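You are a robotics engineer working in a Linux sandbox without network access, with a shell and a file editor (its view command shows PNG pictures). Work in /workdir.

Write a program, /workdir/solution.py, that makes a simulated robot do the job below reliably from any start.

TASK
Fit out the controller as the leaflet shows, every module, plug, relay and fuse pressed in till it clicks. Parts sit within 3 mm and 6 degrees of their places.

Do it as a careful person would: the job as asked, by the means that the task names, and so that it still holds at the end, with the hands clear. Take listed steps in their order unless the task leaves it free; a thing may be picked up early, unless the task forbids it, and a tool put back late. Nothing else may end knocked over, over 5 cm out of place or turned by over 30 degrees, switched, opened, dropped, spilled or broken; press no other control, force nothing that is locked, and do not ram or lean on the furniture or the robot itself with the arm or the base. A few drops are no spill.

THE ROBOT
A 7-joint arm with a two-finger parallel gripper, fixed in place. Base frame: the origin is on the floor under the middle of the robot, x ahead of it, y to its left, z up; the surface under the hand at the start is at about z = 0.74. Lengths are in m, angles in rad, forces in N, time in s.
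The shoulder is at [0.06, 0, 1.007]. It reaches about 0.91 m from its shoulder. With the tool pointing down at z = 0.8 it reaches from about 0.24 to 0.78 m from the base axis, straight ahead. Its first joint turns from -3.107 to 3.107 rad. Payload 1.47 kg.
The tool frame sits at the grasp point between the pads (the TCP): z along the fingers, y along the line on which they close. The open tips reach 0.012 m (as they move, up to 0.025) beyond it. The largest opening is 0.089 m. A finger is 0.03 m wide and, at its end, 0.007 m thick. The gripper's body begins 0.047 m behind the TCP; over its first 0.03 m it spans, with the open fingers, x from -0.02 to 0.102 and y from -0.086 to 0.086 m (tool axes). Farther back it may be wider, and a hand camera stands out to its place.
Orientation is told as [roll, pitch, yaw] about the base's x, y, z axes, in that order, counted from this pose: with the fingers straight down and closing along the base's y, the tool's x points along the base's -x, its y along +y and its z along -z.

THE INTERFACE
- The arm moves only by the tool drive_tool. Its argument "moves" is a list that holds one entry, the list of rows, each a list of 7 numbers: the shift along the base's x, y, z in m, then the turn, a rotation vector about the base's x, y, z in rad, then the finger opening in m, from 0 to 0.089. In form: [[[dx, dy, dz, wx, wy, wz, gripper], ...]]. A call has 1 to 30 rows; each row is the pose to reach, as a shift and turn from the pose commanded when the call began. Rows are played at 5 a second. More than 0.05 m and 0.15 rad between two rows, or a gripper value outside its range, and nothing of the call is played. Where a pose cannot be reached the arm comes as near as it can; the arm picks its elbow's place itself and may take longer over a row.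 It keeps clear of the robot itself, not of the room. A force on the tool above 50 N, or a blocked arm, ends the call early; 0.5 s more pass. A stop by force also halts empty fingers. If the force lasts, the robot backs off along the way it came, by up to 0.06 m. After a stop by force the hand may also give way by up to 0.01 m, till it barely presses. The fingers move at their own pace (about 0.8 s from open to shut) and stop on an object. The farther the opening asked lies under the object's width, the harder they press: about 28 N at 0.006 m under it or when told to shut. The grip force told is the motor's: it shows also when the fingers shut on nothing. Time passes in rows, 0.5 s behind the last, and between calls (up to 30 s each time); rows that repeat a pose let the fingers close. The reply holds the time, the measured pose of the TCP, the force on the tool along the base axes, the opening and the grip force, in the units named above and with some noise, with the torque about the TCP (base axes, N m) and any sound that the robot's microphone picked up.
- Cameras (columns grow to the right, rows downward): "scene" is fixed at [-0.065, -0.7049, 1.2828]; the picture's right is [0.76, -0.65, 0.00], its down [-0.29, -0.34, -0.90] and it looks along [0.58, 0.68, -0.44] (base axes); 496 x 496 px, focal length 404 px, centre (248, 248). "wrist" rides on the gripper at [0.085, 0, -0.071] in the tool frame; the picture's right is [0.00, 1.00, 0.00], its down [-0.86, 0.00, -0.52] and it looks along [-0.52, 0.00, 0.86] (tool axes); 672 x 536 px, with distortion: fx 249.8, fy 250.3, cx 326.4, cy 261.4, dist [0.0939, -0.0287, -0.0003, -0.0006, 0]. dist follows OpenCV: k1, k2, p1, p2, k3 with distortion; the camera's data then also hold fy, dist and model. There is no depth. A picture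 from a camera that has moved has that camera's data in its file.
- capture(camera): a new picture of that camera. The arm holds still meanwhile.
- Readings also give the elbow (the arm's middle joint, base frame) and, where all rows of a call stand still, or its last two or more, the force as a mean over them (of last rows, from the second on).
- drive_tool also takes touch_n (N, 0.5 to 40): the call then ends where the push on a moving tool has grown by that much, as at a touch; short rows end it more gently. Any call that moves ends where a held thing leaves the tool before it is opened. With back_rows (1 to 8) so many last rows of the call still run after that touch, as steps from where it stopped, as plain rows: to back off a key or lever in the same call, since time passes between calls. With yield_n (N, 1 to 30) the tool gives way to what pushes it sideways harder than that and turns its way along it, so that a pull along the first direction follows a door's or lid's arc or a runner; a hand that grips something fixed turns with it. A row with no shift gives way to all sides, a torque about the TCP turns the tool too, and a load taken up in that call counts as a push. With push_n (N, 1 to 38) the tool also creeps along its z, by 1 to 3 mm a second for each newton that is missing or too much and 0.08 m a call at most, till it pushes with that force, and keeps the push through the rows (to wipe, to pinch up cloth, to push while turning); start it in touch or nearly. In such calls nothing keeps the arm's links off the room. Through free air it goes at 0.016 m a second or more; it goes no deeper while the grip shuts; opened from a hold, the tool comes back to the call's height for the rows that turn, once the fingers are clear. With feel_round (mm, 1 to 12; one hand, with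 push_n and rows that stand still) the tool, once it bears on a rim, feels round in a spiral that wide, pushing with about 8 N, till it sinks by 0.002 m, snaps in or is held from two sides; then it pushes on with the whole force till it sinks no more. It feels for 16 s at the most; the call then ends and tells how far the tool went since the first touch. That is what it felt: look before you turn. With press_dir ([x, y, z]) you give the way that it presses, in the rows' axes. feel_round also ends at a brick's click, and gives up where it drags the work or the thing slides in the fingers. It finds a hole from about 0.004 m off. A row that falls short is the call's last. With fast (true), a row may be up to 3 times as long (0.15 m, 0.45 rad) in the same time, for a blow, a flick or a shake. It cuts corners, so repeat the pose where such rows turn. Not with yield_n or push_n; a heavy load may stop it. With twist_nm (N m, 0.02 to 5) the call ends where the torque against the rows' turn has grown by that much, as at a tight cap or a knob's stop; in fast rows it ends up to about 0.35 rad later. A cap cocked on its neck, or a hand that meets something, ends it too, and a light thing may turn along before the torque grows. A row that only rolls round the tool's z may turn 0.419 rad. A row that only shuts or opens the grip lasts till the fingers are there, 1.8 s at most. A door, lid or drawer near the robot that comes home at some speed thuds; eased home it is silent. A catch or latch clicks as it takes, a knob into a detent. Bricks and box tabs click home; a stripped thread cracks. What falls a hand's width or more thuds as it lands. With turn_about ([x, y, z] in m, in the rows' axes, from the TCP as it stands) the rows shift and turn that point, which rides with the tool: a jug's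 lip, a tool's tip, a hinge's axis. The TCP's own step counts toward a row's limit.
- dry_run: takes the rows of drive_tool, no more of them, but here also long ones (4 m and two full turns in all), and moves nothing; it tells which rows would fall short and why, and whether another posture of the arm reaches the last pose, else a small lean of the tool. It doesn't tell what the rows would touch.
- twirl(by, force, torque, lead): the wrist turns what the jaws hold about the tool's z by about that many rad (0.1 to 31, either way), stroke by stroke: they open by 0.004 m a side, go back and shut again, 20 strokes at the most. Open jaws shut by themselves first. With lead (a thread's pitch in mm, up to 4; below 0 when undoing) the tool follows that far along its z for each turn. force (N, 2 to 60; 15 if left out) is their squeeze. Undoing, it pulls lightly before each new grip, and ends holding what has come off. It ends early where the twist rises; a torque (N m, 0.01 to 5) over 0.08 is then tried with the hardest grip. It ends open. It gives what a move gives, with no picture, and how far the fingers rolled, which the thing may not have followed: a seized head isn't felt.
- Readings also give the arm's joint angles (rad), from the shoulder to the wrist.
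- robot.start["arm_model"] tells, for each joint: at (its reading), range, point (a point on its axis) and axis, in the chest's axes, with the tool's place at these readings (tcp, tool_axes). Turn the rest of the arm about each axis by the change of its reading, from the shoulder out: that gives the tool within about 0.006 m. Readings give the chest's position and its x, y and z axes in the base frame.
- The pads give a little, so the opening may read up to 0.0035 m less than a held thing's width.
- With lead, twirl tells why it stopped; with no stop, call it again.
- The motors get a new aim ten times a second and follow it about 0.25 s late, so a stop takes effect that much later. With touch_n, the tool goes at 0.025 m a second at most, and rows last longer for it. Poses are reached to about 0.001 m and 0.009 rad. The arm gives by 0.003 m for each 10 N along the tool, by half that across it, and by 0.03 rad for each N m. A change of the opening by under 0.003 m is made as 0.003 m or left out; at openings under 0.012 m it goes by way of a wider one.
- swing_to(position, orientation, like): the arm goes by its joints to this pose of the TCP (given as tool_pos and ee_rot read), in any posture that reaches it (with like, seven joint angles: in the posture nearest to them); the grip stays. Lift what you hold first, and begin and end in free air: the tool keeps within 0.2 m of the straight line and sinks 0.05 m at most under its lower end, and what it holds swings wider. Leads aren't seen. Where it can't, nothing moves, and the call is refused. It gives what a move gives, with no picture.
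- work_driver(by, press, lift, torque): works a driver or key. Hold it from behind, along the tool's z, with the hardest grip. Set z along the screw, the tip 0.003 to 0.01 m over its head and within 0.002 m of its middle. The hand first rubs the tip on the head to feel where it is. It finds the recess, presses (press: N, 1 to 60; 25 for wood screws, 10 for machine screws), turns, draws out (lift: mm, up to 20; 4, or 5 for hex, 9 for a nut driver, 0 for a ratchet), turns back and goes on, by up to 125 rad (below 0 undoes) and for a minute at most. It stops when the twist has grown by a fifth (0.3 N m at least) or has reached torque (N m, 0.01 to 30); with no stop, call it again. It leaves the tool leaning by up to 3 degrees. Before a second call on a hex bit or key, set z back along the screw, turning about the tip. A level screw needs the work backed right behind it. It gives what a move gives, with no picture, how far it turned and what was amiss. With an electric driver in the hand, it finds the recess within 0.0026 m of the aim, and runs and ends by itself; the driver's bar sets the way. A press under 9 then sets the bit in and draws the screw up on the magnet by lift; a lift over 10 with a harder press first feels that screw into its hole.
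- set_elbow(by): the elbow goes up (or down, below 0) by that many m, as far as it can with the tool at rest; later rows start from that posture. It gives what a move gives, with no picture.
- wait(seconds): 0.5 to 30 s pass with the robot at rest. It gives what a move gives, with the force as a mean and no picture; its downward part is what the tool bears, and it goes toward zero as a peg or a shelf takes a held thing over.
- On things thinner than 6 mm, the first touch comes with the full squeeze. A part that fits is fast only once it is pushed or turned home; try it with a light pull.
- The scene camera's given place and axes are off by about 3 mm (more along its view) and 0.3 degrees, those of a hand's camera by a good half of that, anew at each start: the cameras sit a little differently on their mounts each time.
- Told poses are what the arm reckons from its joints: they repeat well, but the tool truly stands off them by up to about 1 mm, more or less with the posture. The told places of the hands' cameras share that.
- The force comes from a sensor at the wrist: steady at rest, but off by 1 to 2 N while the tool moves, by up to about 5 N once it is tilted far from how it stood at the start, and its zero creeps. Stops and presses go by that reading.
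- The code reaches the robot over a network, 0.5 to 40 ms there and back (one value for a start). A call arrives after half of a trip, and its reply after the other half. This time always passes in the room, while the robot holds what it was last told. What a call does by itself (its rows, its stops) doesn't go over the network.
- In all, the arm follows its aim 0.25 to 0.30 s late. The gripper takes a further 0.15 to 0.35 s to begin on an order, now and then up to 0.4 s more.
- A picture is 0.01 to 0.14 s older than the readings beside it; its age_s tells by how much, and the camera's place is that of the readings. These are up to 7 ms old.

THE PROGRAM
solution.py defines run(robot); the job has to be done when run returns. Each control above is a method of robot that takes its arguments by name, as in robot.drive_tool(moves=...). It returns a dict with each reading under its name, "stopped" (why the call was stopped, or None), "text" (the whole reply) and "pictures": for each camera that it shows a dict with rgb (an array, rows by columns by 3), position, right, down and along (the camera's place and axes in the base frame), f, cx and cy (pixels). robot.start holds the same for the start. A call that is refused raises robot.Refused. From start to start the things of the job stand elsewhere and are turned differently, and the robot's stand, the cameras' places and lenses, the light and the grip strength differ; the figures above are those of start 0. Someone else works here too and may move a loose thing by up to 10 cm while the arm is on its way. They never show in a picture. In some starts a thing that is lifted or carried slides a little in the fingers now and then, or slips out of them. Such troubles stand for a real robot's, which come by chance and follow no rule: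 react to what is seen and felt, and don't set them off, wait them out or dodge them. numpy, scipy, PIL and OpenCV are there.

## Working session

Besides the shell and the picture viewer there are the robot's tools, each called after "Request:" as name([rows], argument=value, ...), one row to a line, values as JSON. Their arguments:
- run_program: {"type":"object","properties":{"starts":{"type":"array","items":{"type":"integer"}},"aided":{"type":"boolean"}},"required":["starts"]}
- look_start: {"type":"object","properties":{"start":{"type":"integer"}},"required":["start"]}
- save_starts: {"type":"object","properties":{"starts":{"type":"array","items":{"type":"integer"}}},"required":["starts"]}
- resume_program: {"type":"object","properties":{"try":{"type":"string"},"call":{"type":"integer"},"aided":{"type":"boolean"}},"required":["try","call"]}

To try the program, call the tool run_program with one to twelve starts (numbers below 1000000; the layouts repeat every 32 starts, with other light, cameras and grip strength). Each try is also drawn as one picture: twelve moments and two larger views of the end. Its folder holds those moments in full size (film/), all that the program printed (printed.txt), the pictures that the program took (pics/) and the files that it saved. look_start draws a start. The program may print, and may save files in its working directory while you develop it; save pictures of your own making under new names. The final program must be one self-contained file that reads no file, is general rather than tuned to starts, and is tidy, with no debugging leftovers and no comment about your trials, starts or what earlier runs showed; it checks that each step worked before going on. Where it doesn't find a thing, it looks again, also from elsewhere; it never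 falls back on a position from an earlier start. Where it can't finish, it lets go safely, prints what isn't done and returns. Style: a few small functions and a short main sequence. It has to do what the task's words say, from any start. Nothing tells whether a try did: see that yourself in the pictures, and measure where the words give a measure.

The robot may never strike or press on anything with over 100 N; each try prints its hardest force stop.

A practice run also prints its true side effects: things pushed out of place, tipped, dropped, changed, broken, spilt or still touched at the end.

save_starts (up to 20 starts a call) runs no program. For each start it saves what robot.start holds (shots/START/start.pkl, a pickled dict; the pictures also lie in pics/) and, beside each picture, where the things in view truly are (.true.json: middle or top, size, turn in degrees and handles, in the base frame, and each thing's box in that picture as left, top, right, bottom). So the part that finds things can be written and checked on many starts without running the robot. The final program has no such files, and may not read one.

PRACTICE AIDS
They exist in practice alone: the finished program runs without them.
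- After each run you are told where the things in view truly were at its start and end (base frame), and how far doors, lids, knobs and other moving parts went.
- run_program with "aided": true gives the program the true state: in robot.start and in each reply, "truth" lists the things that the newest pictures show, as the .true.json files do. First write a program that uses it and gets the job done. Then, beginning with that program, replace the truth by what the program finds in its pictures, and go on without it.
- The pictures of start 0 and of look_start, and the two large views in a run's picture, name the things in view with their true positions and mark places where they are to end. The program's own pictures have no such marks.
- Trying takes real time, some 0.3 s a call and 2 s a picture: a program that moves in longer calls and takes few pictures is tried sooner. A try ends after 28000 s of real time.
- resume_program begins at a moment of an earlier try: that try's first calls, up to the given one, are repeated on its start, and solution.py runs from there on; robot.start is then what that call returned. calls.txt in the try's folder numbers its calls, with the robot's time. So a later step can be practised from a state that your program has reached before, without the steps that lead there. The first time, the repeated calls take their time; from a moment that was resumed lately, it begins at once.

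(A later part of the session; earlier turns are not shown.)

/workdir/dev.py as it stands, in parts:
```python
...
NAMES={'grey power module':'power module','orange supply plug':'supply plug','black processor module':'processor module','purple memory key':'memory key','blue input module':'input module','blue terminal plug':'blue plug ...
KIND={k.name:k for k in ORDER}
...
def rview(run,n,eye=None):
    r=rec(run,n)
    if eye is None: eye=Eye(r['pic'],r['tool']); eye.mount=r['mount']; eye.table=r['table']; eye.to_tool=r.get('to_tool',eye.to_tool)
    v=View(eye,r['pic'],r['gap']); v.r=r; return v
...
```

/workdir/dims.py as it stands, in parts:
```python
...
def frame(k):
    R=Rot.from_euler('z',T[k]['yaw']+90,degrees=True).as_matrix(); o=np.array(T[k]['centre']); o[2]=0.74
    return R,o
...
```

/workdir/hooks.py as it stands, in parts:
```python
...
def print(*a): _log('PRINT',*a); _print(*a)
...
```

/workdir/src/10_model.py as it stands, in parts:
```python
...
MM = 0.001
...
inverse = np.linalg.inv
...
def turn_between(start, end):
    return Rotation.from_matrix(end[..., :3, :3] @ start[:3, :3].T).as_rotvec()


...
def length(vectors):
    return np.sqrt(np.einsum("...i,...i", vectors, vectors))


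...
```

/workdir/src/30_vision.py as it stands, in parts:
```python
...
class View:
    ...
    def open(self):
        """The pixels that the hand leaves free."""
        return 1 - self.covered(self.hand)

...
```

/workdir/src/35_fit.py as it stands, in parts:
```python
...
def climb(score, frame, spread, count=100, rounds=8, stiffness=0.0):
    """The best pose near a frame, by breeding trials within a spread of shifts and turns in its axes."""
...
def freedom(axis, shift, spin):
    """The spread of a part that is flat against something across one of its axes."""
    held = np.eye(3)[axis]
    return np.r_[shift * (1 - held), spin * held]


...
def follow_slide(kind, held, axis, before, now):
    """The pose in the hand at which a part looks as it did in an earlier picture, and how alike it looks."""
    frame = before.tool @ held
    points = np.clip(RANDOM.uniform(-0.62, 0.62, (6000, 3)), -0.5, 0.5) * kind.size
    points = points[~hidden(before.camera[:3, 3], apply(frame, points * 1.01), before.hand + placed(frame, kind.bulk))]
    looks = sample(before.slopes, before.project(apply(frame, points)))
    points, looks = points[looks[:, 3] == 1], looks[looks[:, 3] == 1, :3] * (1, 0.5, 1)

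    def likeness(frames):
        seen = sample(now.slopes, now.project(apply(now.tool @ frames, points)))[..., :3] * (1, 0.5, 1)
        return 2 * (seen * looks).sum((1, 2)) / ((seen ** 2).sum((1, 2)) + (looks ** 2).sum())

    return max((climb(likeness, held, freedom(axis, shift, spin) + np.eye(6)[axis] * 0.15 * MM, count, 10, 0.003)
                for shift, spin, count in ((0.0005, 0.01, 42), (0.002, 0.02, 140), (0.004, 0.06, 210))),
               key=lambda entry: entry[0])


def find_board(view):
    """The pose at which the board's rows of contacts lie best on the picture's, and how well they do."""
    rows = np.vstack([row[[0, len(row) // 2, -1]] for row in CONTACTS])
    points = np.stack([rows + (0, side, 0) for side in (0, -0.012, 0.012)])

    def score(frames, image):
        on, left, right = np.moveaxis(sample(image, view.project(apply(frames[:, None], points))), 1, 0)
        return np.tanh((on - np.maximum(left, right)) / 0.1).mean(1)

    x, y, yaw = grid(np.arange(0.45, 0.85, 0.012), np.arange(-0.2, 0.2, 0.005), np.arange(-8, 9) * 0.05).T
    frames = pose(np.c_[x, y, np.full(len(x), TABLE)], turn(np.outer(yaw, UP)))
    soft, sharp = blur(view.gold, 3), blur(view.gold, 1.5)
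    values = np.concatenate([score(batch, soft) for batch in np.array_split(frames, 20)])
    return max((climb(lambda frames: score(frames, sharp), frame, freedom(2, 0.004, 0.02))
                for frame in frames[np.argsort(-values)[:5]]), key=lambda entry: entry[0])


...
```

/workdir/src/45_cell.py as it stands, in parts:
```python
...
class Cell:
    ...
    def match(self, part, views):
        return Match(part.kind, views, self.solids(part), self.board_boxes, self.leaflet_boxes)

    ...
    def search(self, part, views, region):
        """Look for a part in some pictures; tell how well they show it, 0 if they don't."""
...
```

```bash
cd /workdir; for r in runs/015_*; do echo == $r; grep -v "refine\| find \|gripped\|MOVE.*seat\|fell short\|  held" $r/log.txt | cut -c1-200 | head -150; done
```

```text
== runs/015_start6
[8|7|p2] board 0.99 [645.5 -19.7 740. ] yaw-0 up[0.0, 0.0, 1.0]
[8|7|p2] leaflet 0.82 [ 771.8 -111.5  740. ] yaw0 up[0.0, 0.0, 1.0]
[29|25|p8] calibrated [644.  -21.5 740.1] yaw-0 up[0.0, 0.0, 1.0] [0.6 0.7 1.2]
[29|25|p8]  SURVEY
[80|75|p20] TILT power module 0 3
[85|82|p21]   slide 0.79 [ 0.6 -0.2 -6.1] [ 0.   4.9 -0. ]  ERR[ 1.3 -2.2 -1. ] dyaw-0 tilt1
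[108|113|p21]   press {'feel_round': 5} snaps 0 went [-0.6  0.  -4.8] [ 3.5  0.2 -0.8]
[123|136|p21]   press {'feel_round': 5} snaps 1 went [ 1.5  0.3 -1.1] [-0.7 -0.3  1.6]
[123|137|p21]    snapped  ERR[-1.3 -1.5 -1.4] dyaw-0 tilt2
[126|140|p21]   press {} snaps 0 went [-0.3 -0.1 -0.4] [-2.5  1.  -3.7]
[129|142|p21]    released  ERR[-0.3 -1.5 -0.4] dyaw-0 tilt1
[140|153|p23] TILT processor module 0 -3
[144|158|p24]   slide 0.72 [-0.1 -0.  -0. ] [ 0.  -0.1 -0. ]  ERR[ 0.1 -2.5  0.1] dyaw-0 tilt3
[158|175|p24]   press {'feel_round': 5} snaps 0 went [-0.7 -0.4 -4.2] [ 0.3  0.5 -1.1]
[166|183|p24]   press {'feel_round': 5} snaps 0 went [-0.9 -0.5  0.4] [0.3 0.1 0. ]
[169|186|p25]   slide 0.72 [0.1 0.  0.3] [ 0.  -0.3 -0. ]  ERR[ 0.2 -2.7  0.1] dyaw-0 tilt0
[180|195|p25]   press {'feel_round': 5} snaps 1 went [ 0.9  0.2 -8.8] [ 0.3 -0.3 -1.3]
[180|196|p25]    snapped  ERR[-0.4 -1.5  0.6] dyaw-0 tilt0
[184|200|p25]   press {} snaps 0 went [0.1 0.  0. ] [-0.3 -0.1 -0.3]
[186|202|p25]    released  ERR[-0.4 -1.5  0.6] dyaw-0 tilt0
[199|215|p27] TILT input module 0 4
[203|221|p28]   slide 0.86 [-0.2 -0.   0.1] [ 0.  -0.3 -0. ]  ERR[-0.1 -2.4  0.2] dyaw-0 tilt4
[218|239|p28]   press {'feel_round': 5} snaps 1 went [-1.5  0.1 -8.2] [-0.9  0.   0.5]
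[218|240|p28]    snapped  ERR[-1.4 -1.5 -1.4] dyaw-0 tilt2
[222|246|p28]   press {} snaps 0 went [-0.2  0.  -1.4] [-3.8  0.2  0.9]
[224|249|p28]    released  ERR[-0.4 -1.5 -0.4] dyaw-0 tilt0
[235|260|p30] TILT output module 0 -4
[240|268|p31]   slide 0.84 [-0.2 -0.1 -6.2] [-0.   2.4 -0. ]  ERR[ 0.3 -2.5  1.1] dyaw-0 tilt6
[253|288|p31]   press {'feel_round': 5} snaps 0 went [ 0.2  0.2 -4.1] [ 0.5 -0.5 -0.6]
[261|299|p31]   press {'feel_round': 5} snaps 0 went [-2.2 -1.2  0.2] [ 0.   0.5 -0.2]
[264|304|p32]   slide 0.84 [-0.4 -0.  -6.4] [-0.   1.9 -0. ]  ERR[-0.3 -2.   1. ] dyaw-0 tilt2
[274|315|p32]   press {'feel_round': 5} snaps 1 went [-0.5  0.2 -7.6] [-0.6 -0.2  0.4]
[274|315|p32]    snapped  ERR[-0.5 -1.5  0.6] dyaw-0 tilt0
[278|319|p32]   press {} snaps 0 went [-0.1  0.  -0.2] [-0.7  0.2 -0.2]
[280|321|p32]    released  ERR[-0.5 -1.5  0.6] dyaw-0 tilt0
[290|329|p34] TILT analogue module 3 0
[294|334|p35]   slide 0.9 [0.1 0.  0.2] [-0.   0.1 -0. ]  ERR[ 0.1 -1.9 -0.2] dyaw1 tilt3
[308|347|p35]   press {'feel_round': 5} snaps 0 went [-1.4  0.8 -6.8] [ 0.2  0.5 -0.9]
[325|364|p35]   press {'feel_round': 5} snaps 1 went [ 1.2  1.1 -2.7] [-0.2  0.5  0. ]
[325|365|p35]    snapped  ERR[-0.6 -1.5 -0.4] dyaw-0 tilt0
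[329|370|p35]   press {} snaps 0 went [ 0.2  0.1 -0.2] [-0.6  0.2 -0.1]
[332|372|p35]    released  ERR[-0.6 -1.5 -0.4] dyaw-0 tilt1
[343|383|p37] TILT bus module 0 5
[348|391|p38]   slide 0.83 [-0.2 -0.   0.3] [ 0.  -0.6 -0. ]  ERR[-1.  -2.3  0.2] dyaw0 tilt5
[360|406|p38]   press {'feel_round': 5} snaps 0 went [-0.7  1.4 -9.6] [ 1.  -1.2  0.2]
[369|414|p38]   press {'feel_round': 5} snaps 1 went [-2.  -0.3 -2.6] [-0.5 -0.3  0.5]
[369|415|p38]    snapped  ERR[-0.7 -1.5 -0.4] dyaw-0 tilt1
[372|418|p38]   press {} snaps 0 went [ 0.2  0.1 -0.5] [-1.3 -0.3  0. ]
[375|420|p38]    released  ERR[-0.7 -1.5  0.6] dyaw-0 tilt0
[386|430|p40] TILT supply plug 0 -5
[390|436|p41]   slide 0.81 [0.4 0.  0.3] [ 0.  -0.1  0. ]  ERR[ 0.6 -1.9  0.4] dyaw-0 tilt5
[404|450|p41]   press {'feel_round': 5} snaps 0 went [-1.4 -1.3 -6.9] [ 0.5  0.  -0.2]
[412|459|p41]   press {'feel_round': 5} snaps 0 went [-1.2  0.1  0.1] [ 0.4 -0.1 -0.3]
[415|463|p42]   slide 0.78 [-0.3 -0.  -0.1] [ 0.  -0.9  0. ]  ERR[-0.2 -2.1 -0.4] dyaw0 tilt0
[437|484|p42]   press {'feel_round': 5} snaps 0 went [-3.3  0.  -3.2] [ 4.3 -1.3  1.1]
[447|498|p42]   press {'feel_round': 5} snaps 1 went [ 4.2  1.  -4.4] [-0.9 -1.   0.7]
[447|498|p42]    snapped  ERR[ 0.2 -2.5  0.1] dyaw-1 tilt1
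[451|503|p42]   press {} snaps 0 went [ 0.1  0.  -0.1] [-1.1 -1.   2. ]
[453|505|p42]    released  ERR[ 0.2 -1.5  0.1] dyaw-1 tilt1
[465|513|p44] PRINT memory key: the fingers did not shut on it squarely
[466|514|p44]  EXAMINE memory key lost
[478|525|p47]  EXAMINE memory key doubtful
[504|543|p52] TILT memory key 0 3
[509|549|p53]   slide 0.86 [ 1.2 -0.   1.3] [0.  1.3 0. ]  ERR[ 1.7 -2.1  2.1] dyaw-0 tilt3
[518|559|p53]   press {'feel_round': 5} snaps 1 went [ 2.5  0.5 -6.2] [-0.6 -0.7  1.1]
[518|560|p53]    snapped  ERR[-0.9 -1.5  0.1] dyaw-0 tilt4
[522|566|p53]   press {} snaps 0 went [ 0.3  0.  -0.1] [-2.7 -0.3  1.1]
[525|569|p53]    released  ERR[-0.9 -1.5  0.1] dyaw-0 tilt3
[536|576|p55] TILT blue plug 0 -3
[540|582|p56]   slide 0.84 [ 0.  0. -0.] [-0.   0.4  0. ]  ERR[-0.2 -2.5  0.4] dyaw-0 tilt3
[555|597|p56]   press {'feel_round': 5} snaps 1 went [-1.2 -1.4 -5.9] [ 0.9  0.1 -1.1]
[555|598|p56]    snapped  ERR[ 1.1 -0.5 -0.9] dyaw-0 tilt5
[559|602|p56]   press {} snaps 0 went [ 0.6  0.7 -1.5] [0.1 1.8 2.1]
[561|604|p56]    released  ERR[ 0.1 -1.5 -0.9] dyaw-0 tilt2
[571|611|p58] TILT red plug 0 4
[574|615|p59]   slide 0.87 [-0.2  0.  -0.2] [0.  0.3 0. ]  ERR[-0.9 -2.3 -0.4] dyaw-0 tilt4
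[588|628|p59]   press {'feel_round': 5} snaps 1 went [-1.9 -0.8 -7.8] [-3.1  0.3  1.8]
[588|629|p59]    snapped  ERR[-0.  -1.5  0.1] dyaw-0 tilt1
[591|633|p59]   press {} snaps 0 went [ 0.2  0.  -0.1] [-3.2  0.1  1.7]
[594|635|p59]    released  ERR[-0.  -1.5  0.1] dyaw-0 tilt1
[602|644|p61] TILT yellow plug 0 -4
[606|649|p62]   slide 0.92 [0.8 0.  0.6] [0.  0.7 0. ]  ERR[-0.7 -1.8 -0.1] dyaw-0 tilt4
[618|667|p62]   press {'feel_round': 5} snaps 1 went [ 0.4  0.8 -6.7] [ 0.2 -0.6 -0.3]
[618|667|p62]    snapped  ERR[-0.1 -1.5 -0.9] dyaw-0 tilt4
[622|673|p62]   press {} snaps 0 went [ 0.4 -0.4 -1. ] [ 0.4 -0.7  0.4]
[624|676|p62]    released  ERR[-0.1 -1.5  0.1] dyaw-0 tilt2
[633|686|p64] TILT green plug 3 0
[638|692|p65]   slide 0.84 [-0.4 -0.1 -2.6] [ 0.  -0.7  0. ]  ERR[-1.2 -2.1 -0.7] dyaw0 tilt3
[652|706|p65]   press {'feel_round': 5} snaps 1 went [-2.6 -1.4 -5.8] [ 1.1 -0.3  0.4]
[652|707|p65]    snapped  ERR[ 1.8  1.5 -0.9] dyaw-1 tilt4
[656|710|p65]   press {} snaps 0 went [ 1.1 -0.7 -0.6] [ 2.5 -0.9  1.4]
[658|713|p65]    released  ERR[-0.2  1.5 -0.9] dyaw-1 tilt3
[669|721|p67] TILT relay 0 5
[672|725|p68]   slide 0.82 [-0.1  0.  -0. ] [ 0.  -0.1 -0. ]  ERR[140.3 -61.   73.1] dyaw1 tilt0
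[684|741|p68]   press {'feel_round': 5} snaps 1 went [-2.3 -0.4 -7. ] [ 0.6 -0.6 -0.6]
[684|742|p68]    snapped  ERR[139.3 -60.3  18.1] dyaw1 tilt0
[688|747|p68]   press {} snaps 0 went [-0.1  0.  -0.2] [-0.2 -1.   0.4]
[691|749|p68]    released  ERR[139.3 -60.3  18.1] dyaw1 tilt0
[699|757|p70] TILT relay 0 -5
[702|761|p71]   slide 0.84 [0.4 0.  0.4] [0.  0.2 0. ]  ERR[-0.2 -1.5 -0.4] dyaw-0 tilt5
[715|773|p71]   press {'feel_round': 5} snaps 0 went [-1.5 -1.1 -5.9] [-0.1 -0.9 -0.7]
[733|793|p71]   press {'feel_round': 5} snaps 0 went [0.  0.5 0. ] [ 0.7 -9.8  3.1]
[735|794|p71] PRINT relay: the hand did not get where it should
[738|799|p72]   slide 0.96 [-0.1 -0.  -0. ] [-0.  -0.2 -0. ]  ERR[-0.1 -1.4 -1.2] dyaw0 tilt1
[744|804|p72]  EXAMINE relay doubtful
[770|825|p77] TILT relay 0 3
[773|829|p78]   slide 0.89 [-0.1 -0.1 -0.1] [-0.  -0.1  0. ]  ERR[ 0.7 -2.2  0.6] dyaw-0 tilt3
[786|844|p78]   press {'feel_round': 5} snaps 1 went [-1.7 -0.3 -7.4] [-0.4 -0.5  0.8]
[786|845|p78]    snapped  ERR[ 0.2 -1.3  0.1] dyaw-0 tilt0
[790|849|p78]   press {} snaps 0 went [ 0.1  0.  -0.1] [-0.6 -0.7  0.4]
[792|852|p78]    released  ERR[ 0.2 -1.3  0.1] dyaw-0 tilt0
[802|860|p80] TILT relay 0 -3
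[806|864|p81]   slide 0.85 [ 0.1 -0.1  0.2] [-0.  -0.1  0. ]  ERR[ 0.4 -2.1 -0.5] dyaw-0 tilt3
[817|875|p81]   press {'feel_round': 5} snaps 1 went [-1.3 -0.1 -6.9] [ 0.6  0.  -0.9]
[817|876|p81]    snapped  ERR[ 2.1 -1.3 -1.9] dyaw-0 tilt6
[820|880|p81]   press {} snaps 0 went [ 0.2  0.1 -0.1] [-1.  -0.4  2.4]
[823|882|p81]    released  ERR[ 1.1 -1.3 -1.9] dyaw-0 tilt5
[835|890|p83] TILT relay 0 4
[840|897|p84]   slide 0.88 [-0.5  0.  -0.6] [-0.   0.1  0. ]  ERR[-1.  -2.3 -1.2] dyaw-0 tilt4
[858|913|p84]   press {'feel_round': 5} snaps 1 went [-2.  -0.6 -7.4] [-1.3 -0.5  1.1]
[858|914|p84]    snapped  ERR[ 0.1 -1.3 -0.9] dyaw-0 tilt1
[861|917|p84]   press {} snaps 0 went [ 0.   0.  -0.1] [-0.9 -0.6  0.5]
[864|920|p84]    released  ERR[ 0.1 -1.3 -0.9] dyaw-0 tilt1
[872|927|p86] TILT relay 0 -4
[876|931|p87]   slide 0.84 [-0.2  0.  -0.2] [ 0.  -0.2 -0. ]  ERR[-0.1 -1.5  0.6] dyaw0 tilt4
[890|948|p87]   press {'feel_round': 5} snaps 0 went [-2.2 -0.1 -6.4] [ 1.3 -0.6  0.1]
[907|969|p87]   press {'feel_round': 5} snaps 0 went [-0.8 -0.1  0. ] [12.5 -4.5  2.2]
[908|971|p87] PRINT relay: the hand did not get where it should
[913|979|p88]   slide 0.89 [ 0.4 -0.  -0.1] [-0.   0.5  0. ]  ERR[ 1.3 -1.3  0.6] dyaw1 tilt1
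[920|987|p88]  EXAMINE relay doubtful
[946|1010|p93] TILT relay 3 0
[950|1014|p94]   slide 0.88 [-0.1  0.  -0. ] [ 0.  -0.1  0. ]  ERR[-0.9 -1.6  0.9] dyaw-0 tilt3
[965|1030|p94]   press {'feel_round': 5} snaps 1 went [-1.8 -0.1 -7.1] [ 0.5  0.1 -0.1]
[965|1031|p94]    snapped  ERR[ 1.  -0.3 -1.9] dyaw-0 tilt4
[968|1035|p94]   press {} snaps 0 went [ 0.3  0.1 -0.4] [-0.9 -0.1  2.5]
[971|1037|p94]    released  ERR[ 1.  -0.3 -0.9] dyaw-0 tilt3
[984|1048|p96] TILT 1 A fuse 0 5
[988|1051|p97]   slide 0.82 [-0.8  0.  -0.8] [ 0.  -0.4  0. ] 
[994|1058|p97]   press {'feel_round': 5} snaps 1 went [-1.4  0.  -7.1] [-1.7 -0.5  2. ]
[994|1059|p97]    snapped 
[998|1063|p97]   press {} snaps 0 went [ 0.   0.  -0.1] [-0.7 -0.5  0.9]
[1000|1066|p97]    released 
[1000|1066|p97]  EXAMINE 2 A fuse doubtful
[1006|1070|p97]    swing True [-0.45, -0.0, 0.45, 0.0, 0.0, -0.0, 0.0] (np.float64(0.0007390864468121338), np.float64(0.004014049626376043))
[1030|1093|p102] TILT 2 A fuse 0 -5
[1035|1101|p103]   slide 0.85 [ 0.6 -0.   0.6] [ 0.   0.8 -0. ] 
[1044|1111|p103]   press {'feel_round': 5} snaps 1 went [ 0.3  0.  -6.4] [ 0.4 -0.5  0.8]
[1044|1112|p103]    snapped 
[1048|1117|p103]   press {} snaps 0 went [ 0.7 -0.1 -0.9] [-0.6 -0.3  2.6]
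[1050|1120|p103]    released 
== runs/015_start9
[8|8|p2] board 0.99 [643.6 -18.2 740. ] yaw0 up[0.0, 0.0, 1.0]
[8|8|p2] leaflet 0.98 [783.6 -70.7 740. ] yaw0 up[0.0, 0.0, 1.0]
[31|26|p8] calibrated [644.1 -19.2 739.9] yaw0 up[0.0, 0.0, 1.0] [ 0.1 -0.  -1.4]
[31|26|p8]  SURVEY
[80|79|p20] TILT power module 0 3
[86|86|p21]   slide 0.85 [ 0.1 -0.   0.1] [ 0.   0.2 -0. ]  ERR[ 0.6  0.4 -0.2] dyaw-0 tilt3
[99|103|p21]   press {'feel_round': 5} snaps 1 went [-1.3  0.1 -8.3] [ 1.1 -2.7 -2.4]
[99|104|p21]    snapped  ERR[-0.6  0.8 -0.6] dyaw0 tilt1
[103|110|p21]   press {} snaps 0 went [ 0.   0.  -0.2] [-0.4 -2.3 -1.6]
[105|112|p21]    released  ERR[-0.6  0.8 -0.6] dyaw0 tilt1
[118|126|p23] TILT processor module 0 -3
[122|132|p24]   slide 0.82 [-0.2  0.  -0.1] [ 0.  -0.1 -0. ]  ERR[ 0.1  0.4 -0.3] dyaw0 tilt3
[139|149|p24]   press {'feel_round': 5} snaps 0 went [-1.3  0.4 -4.5] [ 1.6 -1.5 -1.9]
[152|165|p24]   press {'feel_round': 5} snaps 0 went [ 0.1  0.2 -0.8] [ 0.8  0.  -0.4]
[155|169|p25]   slide 0.79 [-0.2  0.1  0.5] [ 0.  -1.3 -0. ]  ERR[-0.3  0.6  0.2] dyaw0 tilt1
[164|179|p25]   press {'feel_round': 5} snaps 1 went [-0.6 -0.4 -7.6] [ 0.3 -0.3 -0.1]
[164|180|p25]    snapped  ERR[-0.5  0.8  0.4] dyaw0 tilt0
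[168|183|p25]   press {} snaps 0 went [0. 0. 0.] [ 0.1 -0.3 -0.2]
[170|185|p25]    released  ERR[-0.5  0.8  0.4] dyaw0 tilt0
[182|194|p27] TILT input module 0 4
[187|198|p28]   slide 0.88 [ 0. -0.  0.] [ 0.  0. -0.]  ERR[0.6 0.2 0.7] dyaw0 tilt4
[210|222|p28]   press {'feel_round': 5} snaps 0 went [-0.8  1.1 -2.7] [ 4.2 -8.7  0.5]
[219|234|p28]   press {'feel_round': 5} snaps 0 went [ 0.5 -3.8 -1.9] [-0.5  0.  -0.4]
[222|240|p29]   slide 0.84 [-0.5  0.1  0.2] [ 0.   0.7 -0. ]  ERR[-0.4  0.4  0.6] dyaw0 tilt1
[232|253|p29]   press {'feel_round': 5} snaps 1 went [-1.1 -0.7 -8.2] [ 1.1  0.  -0.1]
[232|254|p29]    snapped  ERR[-0.4  0.8  0.4] dyaw0 tilt0
[236|259|p29]   press {} snaps 0 went [ 0.   0.  -0.1] [ 0.3 -0.1 -0.1]
[238|263|p29]    released  ERR[-0.4  0.8  0.4] dyaw0 tilt0
[249|274|p31] TILT output module 0 -4
[257|285|p32]   slide 0.94 [ 0.1 -0.  -0.1] [ 0.   0.3 -0. ]  ERR[ 1.   1.1 -0. ] dyaw0 tilt4
[270|301|p32]   press {'feel_round': 5} snaps 0 went [-2.8 -0.3 -3.5] [ 3.5 -1.6 -1.7]
[287|319|p32]   press {'feel_round': 5} snaps 0 went [-0.2  1.2 -0.1] [  1.  -11.8   5.7]
[288|321|p32] PRINT output module: the hand did not get where it should
[293|328|p33]   slide 0.97 [-0.3  0.   0.3] [-0. -1.  0.]  ERR[0.8 1.1 0.1] dyaw0 tilt1
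[303|335|p33]  EXAMINE output module doubtful
[328|352|p38] TILT output module 3 0
[336|361|p39]   slide 0.95 [-0.1 -0.1  0.2] [-0.  -0.1  0. ]  ERR[ 0.2  0.3 -0.3] dyaw0 tilt3
[353|383|p39]   press {'feel_round': 5} snaps 1 went [-0.5 -0.5 -5.7] [ 2.9 -1.3 -3.9]
[353|384|p39]    snapped  ERR[-0.3  2.8 -0.6] dyaw0 tilt4
[357|390|p39]   press {} snaps 0 went [ 0.1  0.1 -0.6] [-2.4 -1.4  0. ]
[360|394|p39]    released  ERR[-0.3  1.8 -0.6] dyaw0 tilt3
[370|404|p41] TILT analogue module 0 5
[375|410|p42]   slide 0.91 [ 0.2 -0.   0.2] [ 0.   0.2 -0. ]  ERR[ 0.1  0.3 -0. ] dyaw-0 tilt5
[389|422|p42]   press {'feel_round': 5} snaps 0 went [-2.5 -0.9 -4.7] [ 1.1 -1.  -1.7]
[396|431|p42]   press {'feel_round': 5} snaps 1 went [-1.   0.8 -1.2] [ 1.1 -0.6 -2.1]
[396|432|p42]    snapped  ERR[-0.2  0.8 -0.6] dyaw0 tilt1
[400|436|p42]   press {} snaps 0 went [ 0.   0.  -0.4] [-1.2 -0.5  0.8]
[404|439|p42]    released  ERR[-0.2  0.8 -0.6] dyaw0 tilt1
[415|449|p44] TILT bus module 0 -5
[420|454|p45]   slide 0.81 [ 0.2 -0.   0.1] [-0.   0.1 -0. ]  ERR[0.6 0.8 0.1] dyaw0 tilt5
[440|470|p45]   press {'feel_round': 5} snaps 0 went [ 0.6  0.2 -3.3] [ 0.3  0.  -1.1]
[458|488|p45]   press {'feel_round': 5} snaps 0 went [-1.5  0.2 -0.1] [ 3.3 -1.   0.9]
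[462|493|p46]   slide 0.8 [0.2 0.1 0.9] [ 0. -0.  0.]  ERR[0.3 1.1 0.6] dyaw0 tilt0
[473|504|p46]   press {'feel_round': 5} snaps 1 went [-1.8  0.7 -6.6] [ 1.8 -0.6 -1.2]
[473|505|p46]    snapped  ERR[ 0.8 -0.2 -1.6] dyaw0 tilt2
[476|508|p46]   press {} snaps 0 went [ 0.6 -0.1 -1.3] [ 2.5 -1.3  0.8]
[479|510|p46]    released  ERR[-0.2 -0.2 -0.6] dyaw0 tilt1
[490|519|p48] TILT supply plug 0 3
[495|524|p49]   slide 0.88 [-0.2 -0.  -0.1] [-0.  -0.4  0. ]  ERR[ 0.   0.2 -0.2] dyaw-0 tilt3
[509|539|p49]   press {'feel_round': 5} snaps 1 went [-2.3 -1.7 -7.1] [-0.4 -0.1  0.9]
[509|540|p49]    snapped  ERR[-0.1  0.8 -0.1] dyaw0 tilt1
[513|543|p49]   press {} snaps 0 went [ 0.1  0.  -0.1] [-0.3 -0.2  0.6]
[515|546|p49]    released  ERR[-0.1  0.8 -0.1] dyaw0 tilt0
[525|554|p51] TILT memory key 0 -3
[530|559|p52]   slide 0.81 [-3.5  0.1 -2.8] [-0. -2. -0.]  ERR[-3.4  0.3 -3.4] dyaw0 tilt3
[542|574|p52]   press {'feel_round': 5} snaps 1 went [-2.5 -0.7 -6.6] [0.7 0.  0.5]
[542|575|p52]    snapped  ERR[ 0.   0.8 -0.1] dyaw0 tilt4
[546|579|p52]   press {} snaps 0 went [ 0.4  0.  -0.3] [0.6 0.  0.4]
[549|582|p52]    released  ERR[ 0.   0.8 -0.1] dyaw0 tilt2
[559|590|p54] TILT blue plug 0 4
[564|595|p55]   slide 0.87 [-0.3 -0.1 -0.3] [-0.  -0.2  0. ]  ERR[ 0.2  1.1 -0.5] dyaw0 tilt4
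[572|603|p55]   press {'feel_round': 5} snaps 1 went [-1.4 -0.1 -7.4] [-3.2  1.   1.5]
[572|604|p55]    snapped  ERR[-0.9  0.8 -0.1] dyaw0 tilt2
[576|608|p55]   press {} snaps 0 went [0.1 0.  0. ] [-0.9  0.2  0.5]
[578|610|p55]    released  ERR[-0.9  0.8 -0.1] dyaw0 tilt2
[587|617|p57] TILT red plug 0 -4
[592|622|p58]   slide 0.88 [-0.5 -0.  -0.4] [ 0.  -0.1 -0. ]  ERR[-0.8  0.8 -0.9] dyaw0 tilt4
[610|641|p58]   press {'feel_round': 5} snaps 1 went [-0.2 -0.9 -9.2] [ 0.5 -0.3  1.4]
[610|642|p58]    snapped  ERR[ 0.2  0.8 -1.1] dyaw0 tilt3
[614|648|p58]   press {} snaps 0 went [ 0.5  0.  -1.5] [ 0.7 -0.1  0.4]
[616|651|p58]    released  ERR[ 0.2  0.8 -0.1] dyaw0 tilt1
[625|659|p60] TILT yellow plug 3 0
[628|664|p61]   slide 0.95 [-0.8 -0.1 -0.7] [ 0.  -0.3  0. ]  ERR[-0.9  0.4 -0.9] dyaw-0 tilt3
[642|684|p61]   press {'feel_round': 5} snaps 1 went [-0.7  0.3 -7.8] [-0.6  0.4  0.9]
[642|685|p61]    snapped  ERR[ 0.3  0.8 -0.1] dyaw0 tilt2
[646|691|p61]   press {} snaps 0 went [ 0.  -0.1 -0.2] [-0.1  0.4  0.4]
[648|693|p61]    released  ERR[ 0.3  0.8 -0.1] dyaw0 tilt1
[658|700|p63] TILT green plug 0 5
[664|706|p64]   slide 0.82 [-0.8 -0.1 -0.7] [ 0.   0.2 -0. ]  ERR[-0.4  0.7 -1. ] dyaw-0 tilt5
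[678|722|p64]   press {'feel_round': 5} snaps 1 went [-2.7 -1.1 -6.4] [-3.5  1.2  2.1]
[678|723|p64]    snapped  ERR[-0.7  1.8 -0.1] dyaw0 tilt2
[682|728|p64]   press {} snaps 0 went [ 0.3  0.  -0.2] [-3.6  1.2  1.9]
[685|730|p64]    released  ERR[-0.7  1.8 -0.1] dyaw0 tilt2
[696|739|p66] TILT relay 0 -5
[699|745|p67]   slide 0.75 [-0.1 -0.1 -0.1] [ 0.  -0.1  0. ]  ERR[-100.7 -102.6   53.1] dyaw21 tilt0
[712|760|p67]   press {'feel_round': 5} snaps 0 went [-1.2 -1.5 -6.3] [ 0.7 -0.4 -0.2]
[729|778|p67]   press {'feel_round': 5} snaps 0 went [ 0.5  0.4 -0.2] [-3.9 -4.4  5.8]
[730|779|p67] PRINT relay: the hand did not get where it should
[732|783|p68]   slide 0.9 [ 0.  -0.1  0.4] [ 0.  -0.6  0. ]  ERR[  20.4 -138.    33. ] dyaw46 tilt0
[739|787|p68]  EXAMINE relay doubtful
[765|808|p73] TILT relay 0 3
[768|813|p74]   slide 0.74 [-0.1 -0.1 -0.2] [ 0.   0.2 -0. ]  ERR[ -98.5 -102.1   53.4] dyaw21 tilt0
[780|824|p74]   press {'feel_round': 5} snaps 1 went [-1.5 -1.  -7.4] [-0.3  0.2  0.5]
[780|825|p74]    snapped  ERR[-100.1 -102.4   17.9] dyaw21 tilt0
[784|828|p74]   press {} snaps 0 went [ 0.   0.  -0.1] [-0.3  0.   0.3]
[786|831|p74]    released  ERR[-100.1 -102.4   17.9] dyaw21 tilt0
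[795|839|p76] TILT relay 0 -3
[799|845|p77]   slide 0.88 [ 0.  -0.1  0.1] [-0.  -0.5  0. ]  ERR[-0.3  0.6  0.1] dyaw0 tilt3
[809|857|p77]   press {'feel_round': 5} snaps 1 went [-0.5 -0.4 -7.2] [ 1.5 -0.2 -1.2]
[809|858|p77]    snapped  ERR[ 1.   0.6 -1.1] dyaw0 tilt4
[813|862|p77]   press {} snaps 0 went [ 0.3 -0.1 -0.5] [ 0.3 -0.6  2. ]
[815|864|p77]    released  ERR[ 1.   0.6 -1.1] dyaw0 tilt3
[824|870|p79] TILT relay 0 4
[828|875|p80]   slide 0.9 [-0.  -0.1  0. ] [-0.  -0.2  0. ]  ERR[-0.9  0.8  0. ] dyaw-0 tilt4
[842|888|p80]   press {'feel_round': 5} snaps 1 went [-2.3 -1.1 -7.8] [-0.1  0.2  0.7]
[842|889|p80]    snapped  ERR[ 0.   0.6 -1.1] dyaw0 tilt2
[846|894|p80]   press {} snaps 0 went [ 0.   0.  -0.1] [0.  0.  0.3]
[848|896|p80]    released  ERR[ 0.   0.6 -1.1] dyaw0 tilt1
[859|905|p82] TILT relay 0 -4
[864|909|p83]   slide 0.77 [-5.3 -0.  -4.5] [-0.  -3.9  0. ]  ERR[-5.6  0.7 -5.8] dyaw0 tilt4
[878|924|p83]   press {'feel_round': 5} snaps 0 went [-6.2  0.2 -5.8] [ 1.6 -0.5 -0.6]
[895|942|p83]   press {'feel_round': 5} snaps 0 went [-0.3  0.   0. ] [ 8.3 -2.7  3.9]
[896|943|p83] PRINT relay: the hand did not get where it should
[899|947|p84]   slide 0.83 [-0.1 -0.   1.4] [ 0.   0.1 -0. ]  ERR[-0.3  0.3 -0.4] dyaw0 tilt1
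[906|953|p84]  EXAMINE relay doubtful
[932|975|p89] TILT relay 3 0
[936|981|p90]   slide 0.84 [ 0.3 -0.   0.4] [-0.   0.1 -0. ]  ERR[ 0.1  0.4 -0.8] dyaw0 tilt3
[944|991|p90]   press {'feel_round': 5} snaps 1 went [-0.5  0.3 -7.6] [ 1.2  0.  -0.3]
[944|992|p90]    snapped  ERR[ 0.1  0.6 -1.1] dyaw0 tilt2
[948|998|p90]   press {} snaps 0 went [ 0.   0.  -0.1] [0.4 0.1 0.3]
[950|1002|p90]    released  ERR[ 0.1  0.6 -1.1] dyaw0 tilt2
[959|1011|p92] TILT relay 0 5
[964|1015|p93]   slide 0.81 [-0.  -0.1 -0.1] [ 0.   0.1 -0. ]  ERR[-0.9  0.8 -1. ] dyaw0 tilt5
[976|1027|p93]   press {'feel_round': 5} snaps 1 went [-2.4 -1.2 -7. ] [ 0.4 -0.6 -0.1]
[976|1028|p93]    snapped  ERR[-0.8  0.6 -1.1] dyaw0 tilt3
[980|1032|p93]   press {} snaps 0 went [ 0.   0.  -0.2] [-0.3 -0.2  0.5]
[982|1034|p93]    released  ERR[-0.8  0.6 -1.1] dyaw0 tilt3
[994|1043|p95] TILT 1 A fuse 0 -5
[998|1049|p96]   slide 0.85 [-0.7  0.1 -0.7] [-0.  -0.1 -0. ] 
[1005|1054|p96]   press {'feel_round': 5} snaps 1 went [-0.3  0.2 -5.2] [ 1.  -0.5  0. ]
[1005|1055|p96]    snapped 
[1009|1060|p96]   press {} snaps 0 went [ 0.4  0.1 -1. ] [ 0.2 -0.4  2. ]
[1011|1063|p96]    released 
[1022|1073|p98] TILT 2 A fuse 0 3
[1027|1081|p99]   slide 0.9 [ 0.  -0.1  0. ] [ 0.   0.2 -0. ] 
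[1036|1091|p99]   press {'feel_round': 5} snaps 1 went [-1.1 -0.1 -7.3] [-0.2  0.1  0.4]
[1036|1092|p99]    snapped 
[1040|1096|p99]   press {} snaps 0 went [ 0.   0.  -0.1] [0.  0.  0.5]
[1042|1099|p99]    released 
[1053|1109|p101] TILT 4 A fuse 0 -3
```

```bash
cd /workdir && cat > tslide2.py <<'E'
from dev import *
import re
def cases(runs):
    for run in runs:
        eye=None; first=False
        for l in open(f'runs/{run}/log.txt'):
            m=re.match(r'\[\d+\|\d+\|p(\d+)\] MOVE (.*?) (seat|to)',l)
            if m: kind=KIND[m[2]]; axis=int(re.search(r'axis (\d)',l)[1])
            m=re.match(r'\[\d+\|\d+\|p(\d+)\]   gripped',l)
            if m: nb=int(m[1]); first=True
            m=re.match(r'\[\d+\|\d+\|p(\d+)\]   slide',l)
            if m and first:
                first=False
                b=rview(run,nb,eye); eye=b.eye; n=rview(run,int(m[1]),eye); held=n.r['held']
                d=[]
                for v in (b,n):
                    c=(v.tool@held@np.r_[0.0015*kind.keyed,0,0.0035*kind.keyed,1])[:3]
                    ts=[np.array(t['centre']) for t in v.r['truth'] or [] if NAMES.get(t['name'])==kind.name and length(t['centre']-c)<0.015]
                    d.append((v.tool@held)[:3,:3].T@(ts[0]-c) if ts else None)
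                yield run,int(m[1]),kind,axis,held,b,n,(None if d[0] is None or d[1] is None else (d[1]-d[0])*1000)
if __name__=='__main__':
    for run,k,kind,axis,held,b,n,d in cases(sys.argv[1:]):
        val,h=follow_slide(kind,held,axis,b,n)
        print(run[:3],k,f'{kind.name:17s}',round(val,2),(inverse(held)@h)[:3,3]*1000,np.degrees(turn_between(held,h)),'true',d)
E
python3 tslide2.py 014_start1 015_start6 015_start9
```

```text
014 22 power module      0.78 [-0.16 -0.02 -0.23] [ 0.   -0.39  0.  ] true [ 0.4  -0.63 -0.54]
014 28 processor module  0.69 [-0.32  0.01 -3.73] [0.   0.18 0.  ] true [-0.09  0.34 -3.67]
014 43 input module      0.83 [-0.48 -0.06 -0.14] [ 0.   -0.48  0.  ] true [-0.5   0.39  0.8 ]
014 49 output module     0.89 [-0.2   0.    0.07] [-0.   -0.29  0.  ] true [-0.38 -0.19 -0.22]
014 55 analogue module   0.85 [0.06 0.03 0.2 ] [ 0.   -0.08  0.  ] true [-0.54  0.55 -0.14]
014 62 bus module        0.8 [-0.07  0.01 -0.07] [ 0.   -0.03 -0.  ] true [ 0.34 -0.09  0.82]
014 68 supply plug       0.77 [-0.31 -0.02 -0.2 ] [ 0.   -0.31  0.  ] true [ 0.1  -0.32  0.02]
014 74 memory key        0.81 [ 0.18 -0.    0.19] [-0.    0.04  0.  ] true [ 0.11 -0.26  0.42]
014 80 blue plug         0.9 [-1.89  0.01 -1.57] [-0.   -1.22 -0.  ] true [-0.48 -0.55  0.04]
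014 86 red plug          0.89 [-1.36 -0.03 -1.09] [ 0.   -1.12  0.  ] true [-0.79  0.59 -0.18]
014 92 yellow plug       0.87 [-0.46 -0.04 -0.31] [-0.   -0.61  0.  ] true [0.36 0.43 0.5 ]
014 98 green plug        0.86 [-1.81  0.06 -1.66] [ 0.   -1.06 -0.  ] true [-0.32 -0.57 -0.39]
014 104 relay             0.71 [-6.23 -0.03 -5.01] [-0.   -5.46  0.  ] true None
014 111 relay             0.83 [-0.08 -0.    0.01] [ 0.  -0.1  0. ] true [ 0.19 -0.62 -0.15]
014 117 relay             0.78 [ 0.12 -0.02  0.16] [ 0.   -0.34  0.  ] true [-0.14  0.3   0.82]
014 123 relay             0.78 [-5.19 -0.04 -4.46] [ 0.   -3.96 -0.  ] true [ 0.64 -0.3   0.85]
014 129 relay             0.9 [-0.32  0.   -0.11] [ 0.   -0.59  0.  ] true [0.57 0.2  1.12]
014 135 1 A fuse          0.91 [-0.9  -0.02 -1.27] [-0.   -1.36  0.  ] true None
014 153 2 A fuse          0.49 [ 2.23  4.01 -0.02] [-0.   -6.52  0.  ] true None
014 160 2 A fuse          0.94 [-0.19  0.03 -1.21] [ 0.    0.46 -0.  ] true None
014 167 2 A fuse          0.81 [ 0.16  0.01 -0.01] [ 0.  -0.3 -0. ] true None
014 183 2 A fuse          0.72 [ 0.79 -0.15 -0.8 ] [-0.    0.47 -0.  ] true None
014 190 2 A fuse          0.84 [ 0.45  0.06 -0.02] [-0.   -0.48  0.  ] true None
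014 197 2 A fuse          0.85 [0.07 0.03 0.23] [ 0.   -1.39 -0.  ] true None
014 213 2 A fuse          0.8 [-0.51 -0.04 -0.1 ] [ 0.   -0.77 -0.  ] true None
014 220 2 A fuse          0.91 [-0.07 -0.01 -0.11] [ 0.    0.04 -0.  ] true None
014 226 4 A fuse          0.91 [-0.42  0.06 -0.34] [ 0.   -0.26  0.  ] true None
015 21 power module      0.81 [-0.12 -0.14 -5.46] [ 0.    3.45 -0.  ] true [-1.   -0.01 -4.31]
015 24 processor module  0.7 [ 0.01 -0.01  0.14] [ 0.   -0.14 -0.  ] true [-0.2   0.38  0.66]
015 28 input module      0.87 [-0.16 -0.02 -0.01] [ 0.   -0.19 -0.  ] true [0.37 0.13 0.38]
015 31 output module     0.85 [-0.1  -0.04 -6.77] [-0.    2.65 -0.  ] true [-1.6   0.75 -6.71]
015 35 analogue module   0.89 [0.1  0.04 0.15] [-0.    0.12 -0.  ] true [-0.12 -0.08  0.74]
015 38 bus module        0.86 [-0.15 -0.02  0.33] [ 0.   -0.55 -0.  ] true [-0.2  -0.13  0.66]
015 41 supply plug       0.8 [ 0.2  -0.03  0.13] [-0.    0.11 -0.  ] true [-1.41 -0.64  0.  ]
015 53 memory key        0.85 [1.29 0.   1.44] [0.   1.62 0.  ] true [ 2.15  0.62 -0.29]
015 56 blue plug         0.83 [0.13 0.02 0.02] [-0.    0.38  0.  ] true [2.12 0.97 0.06]
015 59 red plug          0.89 [-0.06  0.04 -0.04] [0.   0.29 0.  ] true [ 0.04  0.24 -0.14]
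015 62 yellow plug       0.91 [-0.75  0.   -0.61] [-0.   -0.16 -0.  ] true [ 1.17 -0.6   0.37]
015 65 green plug        0.87 [-0.35 -0.06 -2.6 ] [ 0.   -0.71  0.  ] true [ 0.99  0.36 -2.29]
015 68 relay             0.83 [0.09 0.06 0.18] [ 0.   -0.25 -0.  ] true None
015 71 relay             0.85 [ 0.36 -0.01  0.34] [0.   0.19 0.  ] true [0.38 0.42 0.73]
015 78 relay             0.87 [-0.04 -0.04 -0.11] [-0.   -0.22  0.  ] true [-0.12  0.15 -0.85]
015 81 relay             0.85 [ 0.05 -0.04  0.2 ] [-0.   -0.15  0.  ] true [0.11 0.52 1.02]
015 84 relay             0.86 [-0.5   0.03 -0.65] [ 0.   -0.05 -0.  ] true [-0.49  0.63  0.25]
015 87 relay             0.84 [-0.17 -0.04 -0.12] [ 0.   -0.23 -0.  ] true [ 0.96 -0.22 -0.64]
015 94 relay             0.89 [-0.07  0.   -0.05] [-0.    0.05 -0.  ] true [ 1.09 -0.56  0.05]
015 97 1 A fuse          0.83 [-0.88 -0.02 -0.93] [ 0.   -0.13  0.  ] true None
015 103 2 A fuse          0.86 [ 0.8  -0.02  0.75] [ 0.    0.85 -0.  ] true None
015 106 4 A fuse          0.77 [ 0.2  -0.04  0.2 ] [-0.    0.19  0.  ] true None
015 21 power module      0.85 [ 0.21 -0.04  0.01] [ 0.    0.44 -0.  ] true [-0.75  0.19  0.58]
015 24 processor module  0.85 [0.14 0.01 0.08] [-0.    0.11  0.  ] true [-0.37 -0.03  0.53]
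015 28 input module      0.87 [-0.26 -0.01 -0.1 ] [-0.   -0.24  0.  ] true [-0.3   0.02 -0.05]
015 32 output module     0.92 [-0.14 -0.05  0.13] [-0.   -0.17  0.  ] true [-0.82 -0.66 -0.49]
015 39 output module     0.93 [-0.02 -0.05 -0.08] [ 0.    0.13 -0.  ] true [-0.33  0.72  0.84]
015 42 analogue module   0.9 [ 0.17 -0.05  0.18] [ 0.    0.22 -0.  ] true [-0.12  0.21  0.12]
015 45 bus module        0.82 [ 0.22 -0.03  0.1 ] [-0.    0.12 -0.  ] true [-0.67  0.01  0.52]
015 49 supply plug       0.88 [-0.28 -0.03 -0.24] [-0.   -0.17  0.  ] true [-0.19  0.39 -0.04]
015 52 memory key        0.81 [-0.4  -0.01 -0.34] [-0.   -0.22 -0.  ] true [-0.25  0.39  0.32]
015 55 blue plug         0.87 [-0.28 -0.03 -0.26] [-0.   -0.08  0.  ] true [-0.17 -1.01  0.12]
015 58 red plug          0.87 [ 0.5  -0.07  0.38] [-0.   0.6  0. ] true [-0.22  0.14 -0.04]
015 61 yellow plug       0.94 [-0.93 -0.05 -0.81] [ 0.   -0.29  0.  ] true [ 0.22 -0.15  0.05]
015 64 green plug        0.82 [-0.67 -0.04 -0.57] [ 0.    0.17 -0.  ] true [-1.14  0.28  0.22]
015 67 relay             0.73 [-0.33 -0.15 -0.16] [ 0.  -0.3  0. ] true None
015 74 relay             0.76 [-0.19 -0.19 -0.23] [ 0.    0.05 -0.  ] true None
015 77 relay             0.88 [ 0.09 -0.07  0.26] [-0.   -0.46  0.  ] true [ 0.02  0.01 -0.39]
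015 80 relay             0.91 [-0.08 -0.04 -0.07] [-0.   -0.36  0.  ] true [ 1.1  -0.76 -0.67]
015 83 relay             0.78 [-0.55 -0.06 -0.57] [-0.  -0.4  0. ] true [ 0.81 -0.79  0.87]
015 90 relay             0.83 [ 0.17 -0.04  0.26] [ 0.   -0.01  0.  ] true [0.47 0.34 0.19]
015 93 relay             0.8 [-0.12 -0.04 -0.21] [ 0.    0.21 -0.  ] true [ 0.41 -0.36 -0.25]
015 96 1 A fuse          0.83 [-0.61  0.03 -0.67] [-0.   -0.06 -0.  ] true None
015 99 2 A fuse          0.88 [-0.06 -0.05 -0.05] [ 0.    0.12 -0.  ] true None
015 102 4 A fuse          0.87 [-1.24  0.   -1.24] [ 0.   -0.76  0.  ] true None
```

```bash
cd /workdir && python3 - <<'E'
exec(open('/dev/stdin').read()) if 0 else None
open('ed.py','w').write('''
def sub(f,a,b):
    s=open(f).read(); assert s.count(a)==1,(f,a,s.count(a)); open(f,'w').write(s.replace(a,b))
def cut(f,a,b,new):
    s=open(f).read(); i=s.index(a); j=s.index(b,i) if b else len(s); open(f,'w').write(s[:i]+new+s[j:])
''')
from ed import *
cut('src/35_fit.py','    return max((climb(likeness, held','def find_board','''    spread = freedom(axis, 1.2 * MM + 3 * MM * np.abs(frame[2, :3]), 0.025) + np.eye(6)[axis] * 0.15 * MM
    return climb(likeness, held, spread, 280, 12, 0.012)


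''')
E
python3 tslide2.py 014_start1 015_start6 015_start9 | awk '{print}' | cut -c1-120 | awk 'BEGIN{FS="[][]"} {split($2,a," "); split($4,b," "); if (a[1]^2+a[3]^2>0.5 || b[2]^2>0.7) print}'
```

```text
014 28 processor module  0.68 [-0.29 -0.01 -3.69] [0.   0.23 0.  ] true [-0.09  0.34 -3.67]
014 86 red plug          0.87 [-1.17 -0.02 -0.92] [ 0.   -0.85  0.  ] true [-0.79  0.59 -0.18]
014 98 green plug        0.84 [-0.84  0.03 -0.79] [ 0.  -0.4 -0. ] true [-0.32 -0.57 -0.39]
014 135 1 A fuse          0.91 [-0.43 -0.01 -0.69] [-0.   -0.44  0.  ] true None
014 197 2 A fuse          0.85 [-0.02  0.    0.19] [ 0.   -0.93 -0.  ] true None
015 21 power module      0.71 [-0.64 -0.   -6.28] [ 0.    2.09 -0.  ] true [-1.   -0.01 -4.31]
015 31 output module     0.78 [-0.28 -0.04 -6.32] [-0.    2.19 -0.  ] true [-1.6   0.75 -6.71]
015 53 memory key        0.8 [ 1.19 -0.03  1.34] [0.   0.85 0.  ] true [ 2.15  0.62 -0.29]
015 65 green plug        0.85 [-0.22 -0.07 -2.44] [ 0.   -0.51  0.  ] true [ 0.99  0.36 -2.29]
015 103 2 A fuse          0.85 [ 0.7  -0.02  0.64] [ 0.    0.58 -0.  ] true None
```

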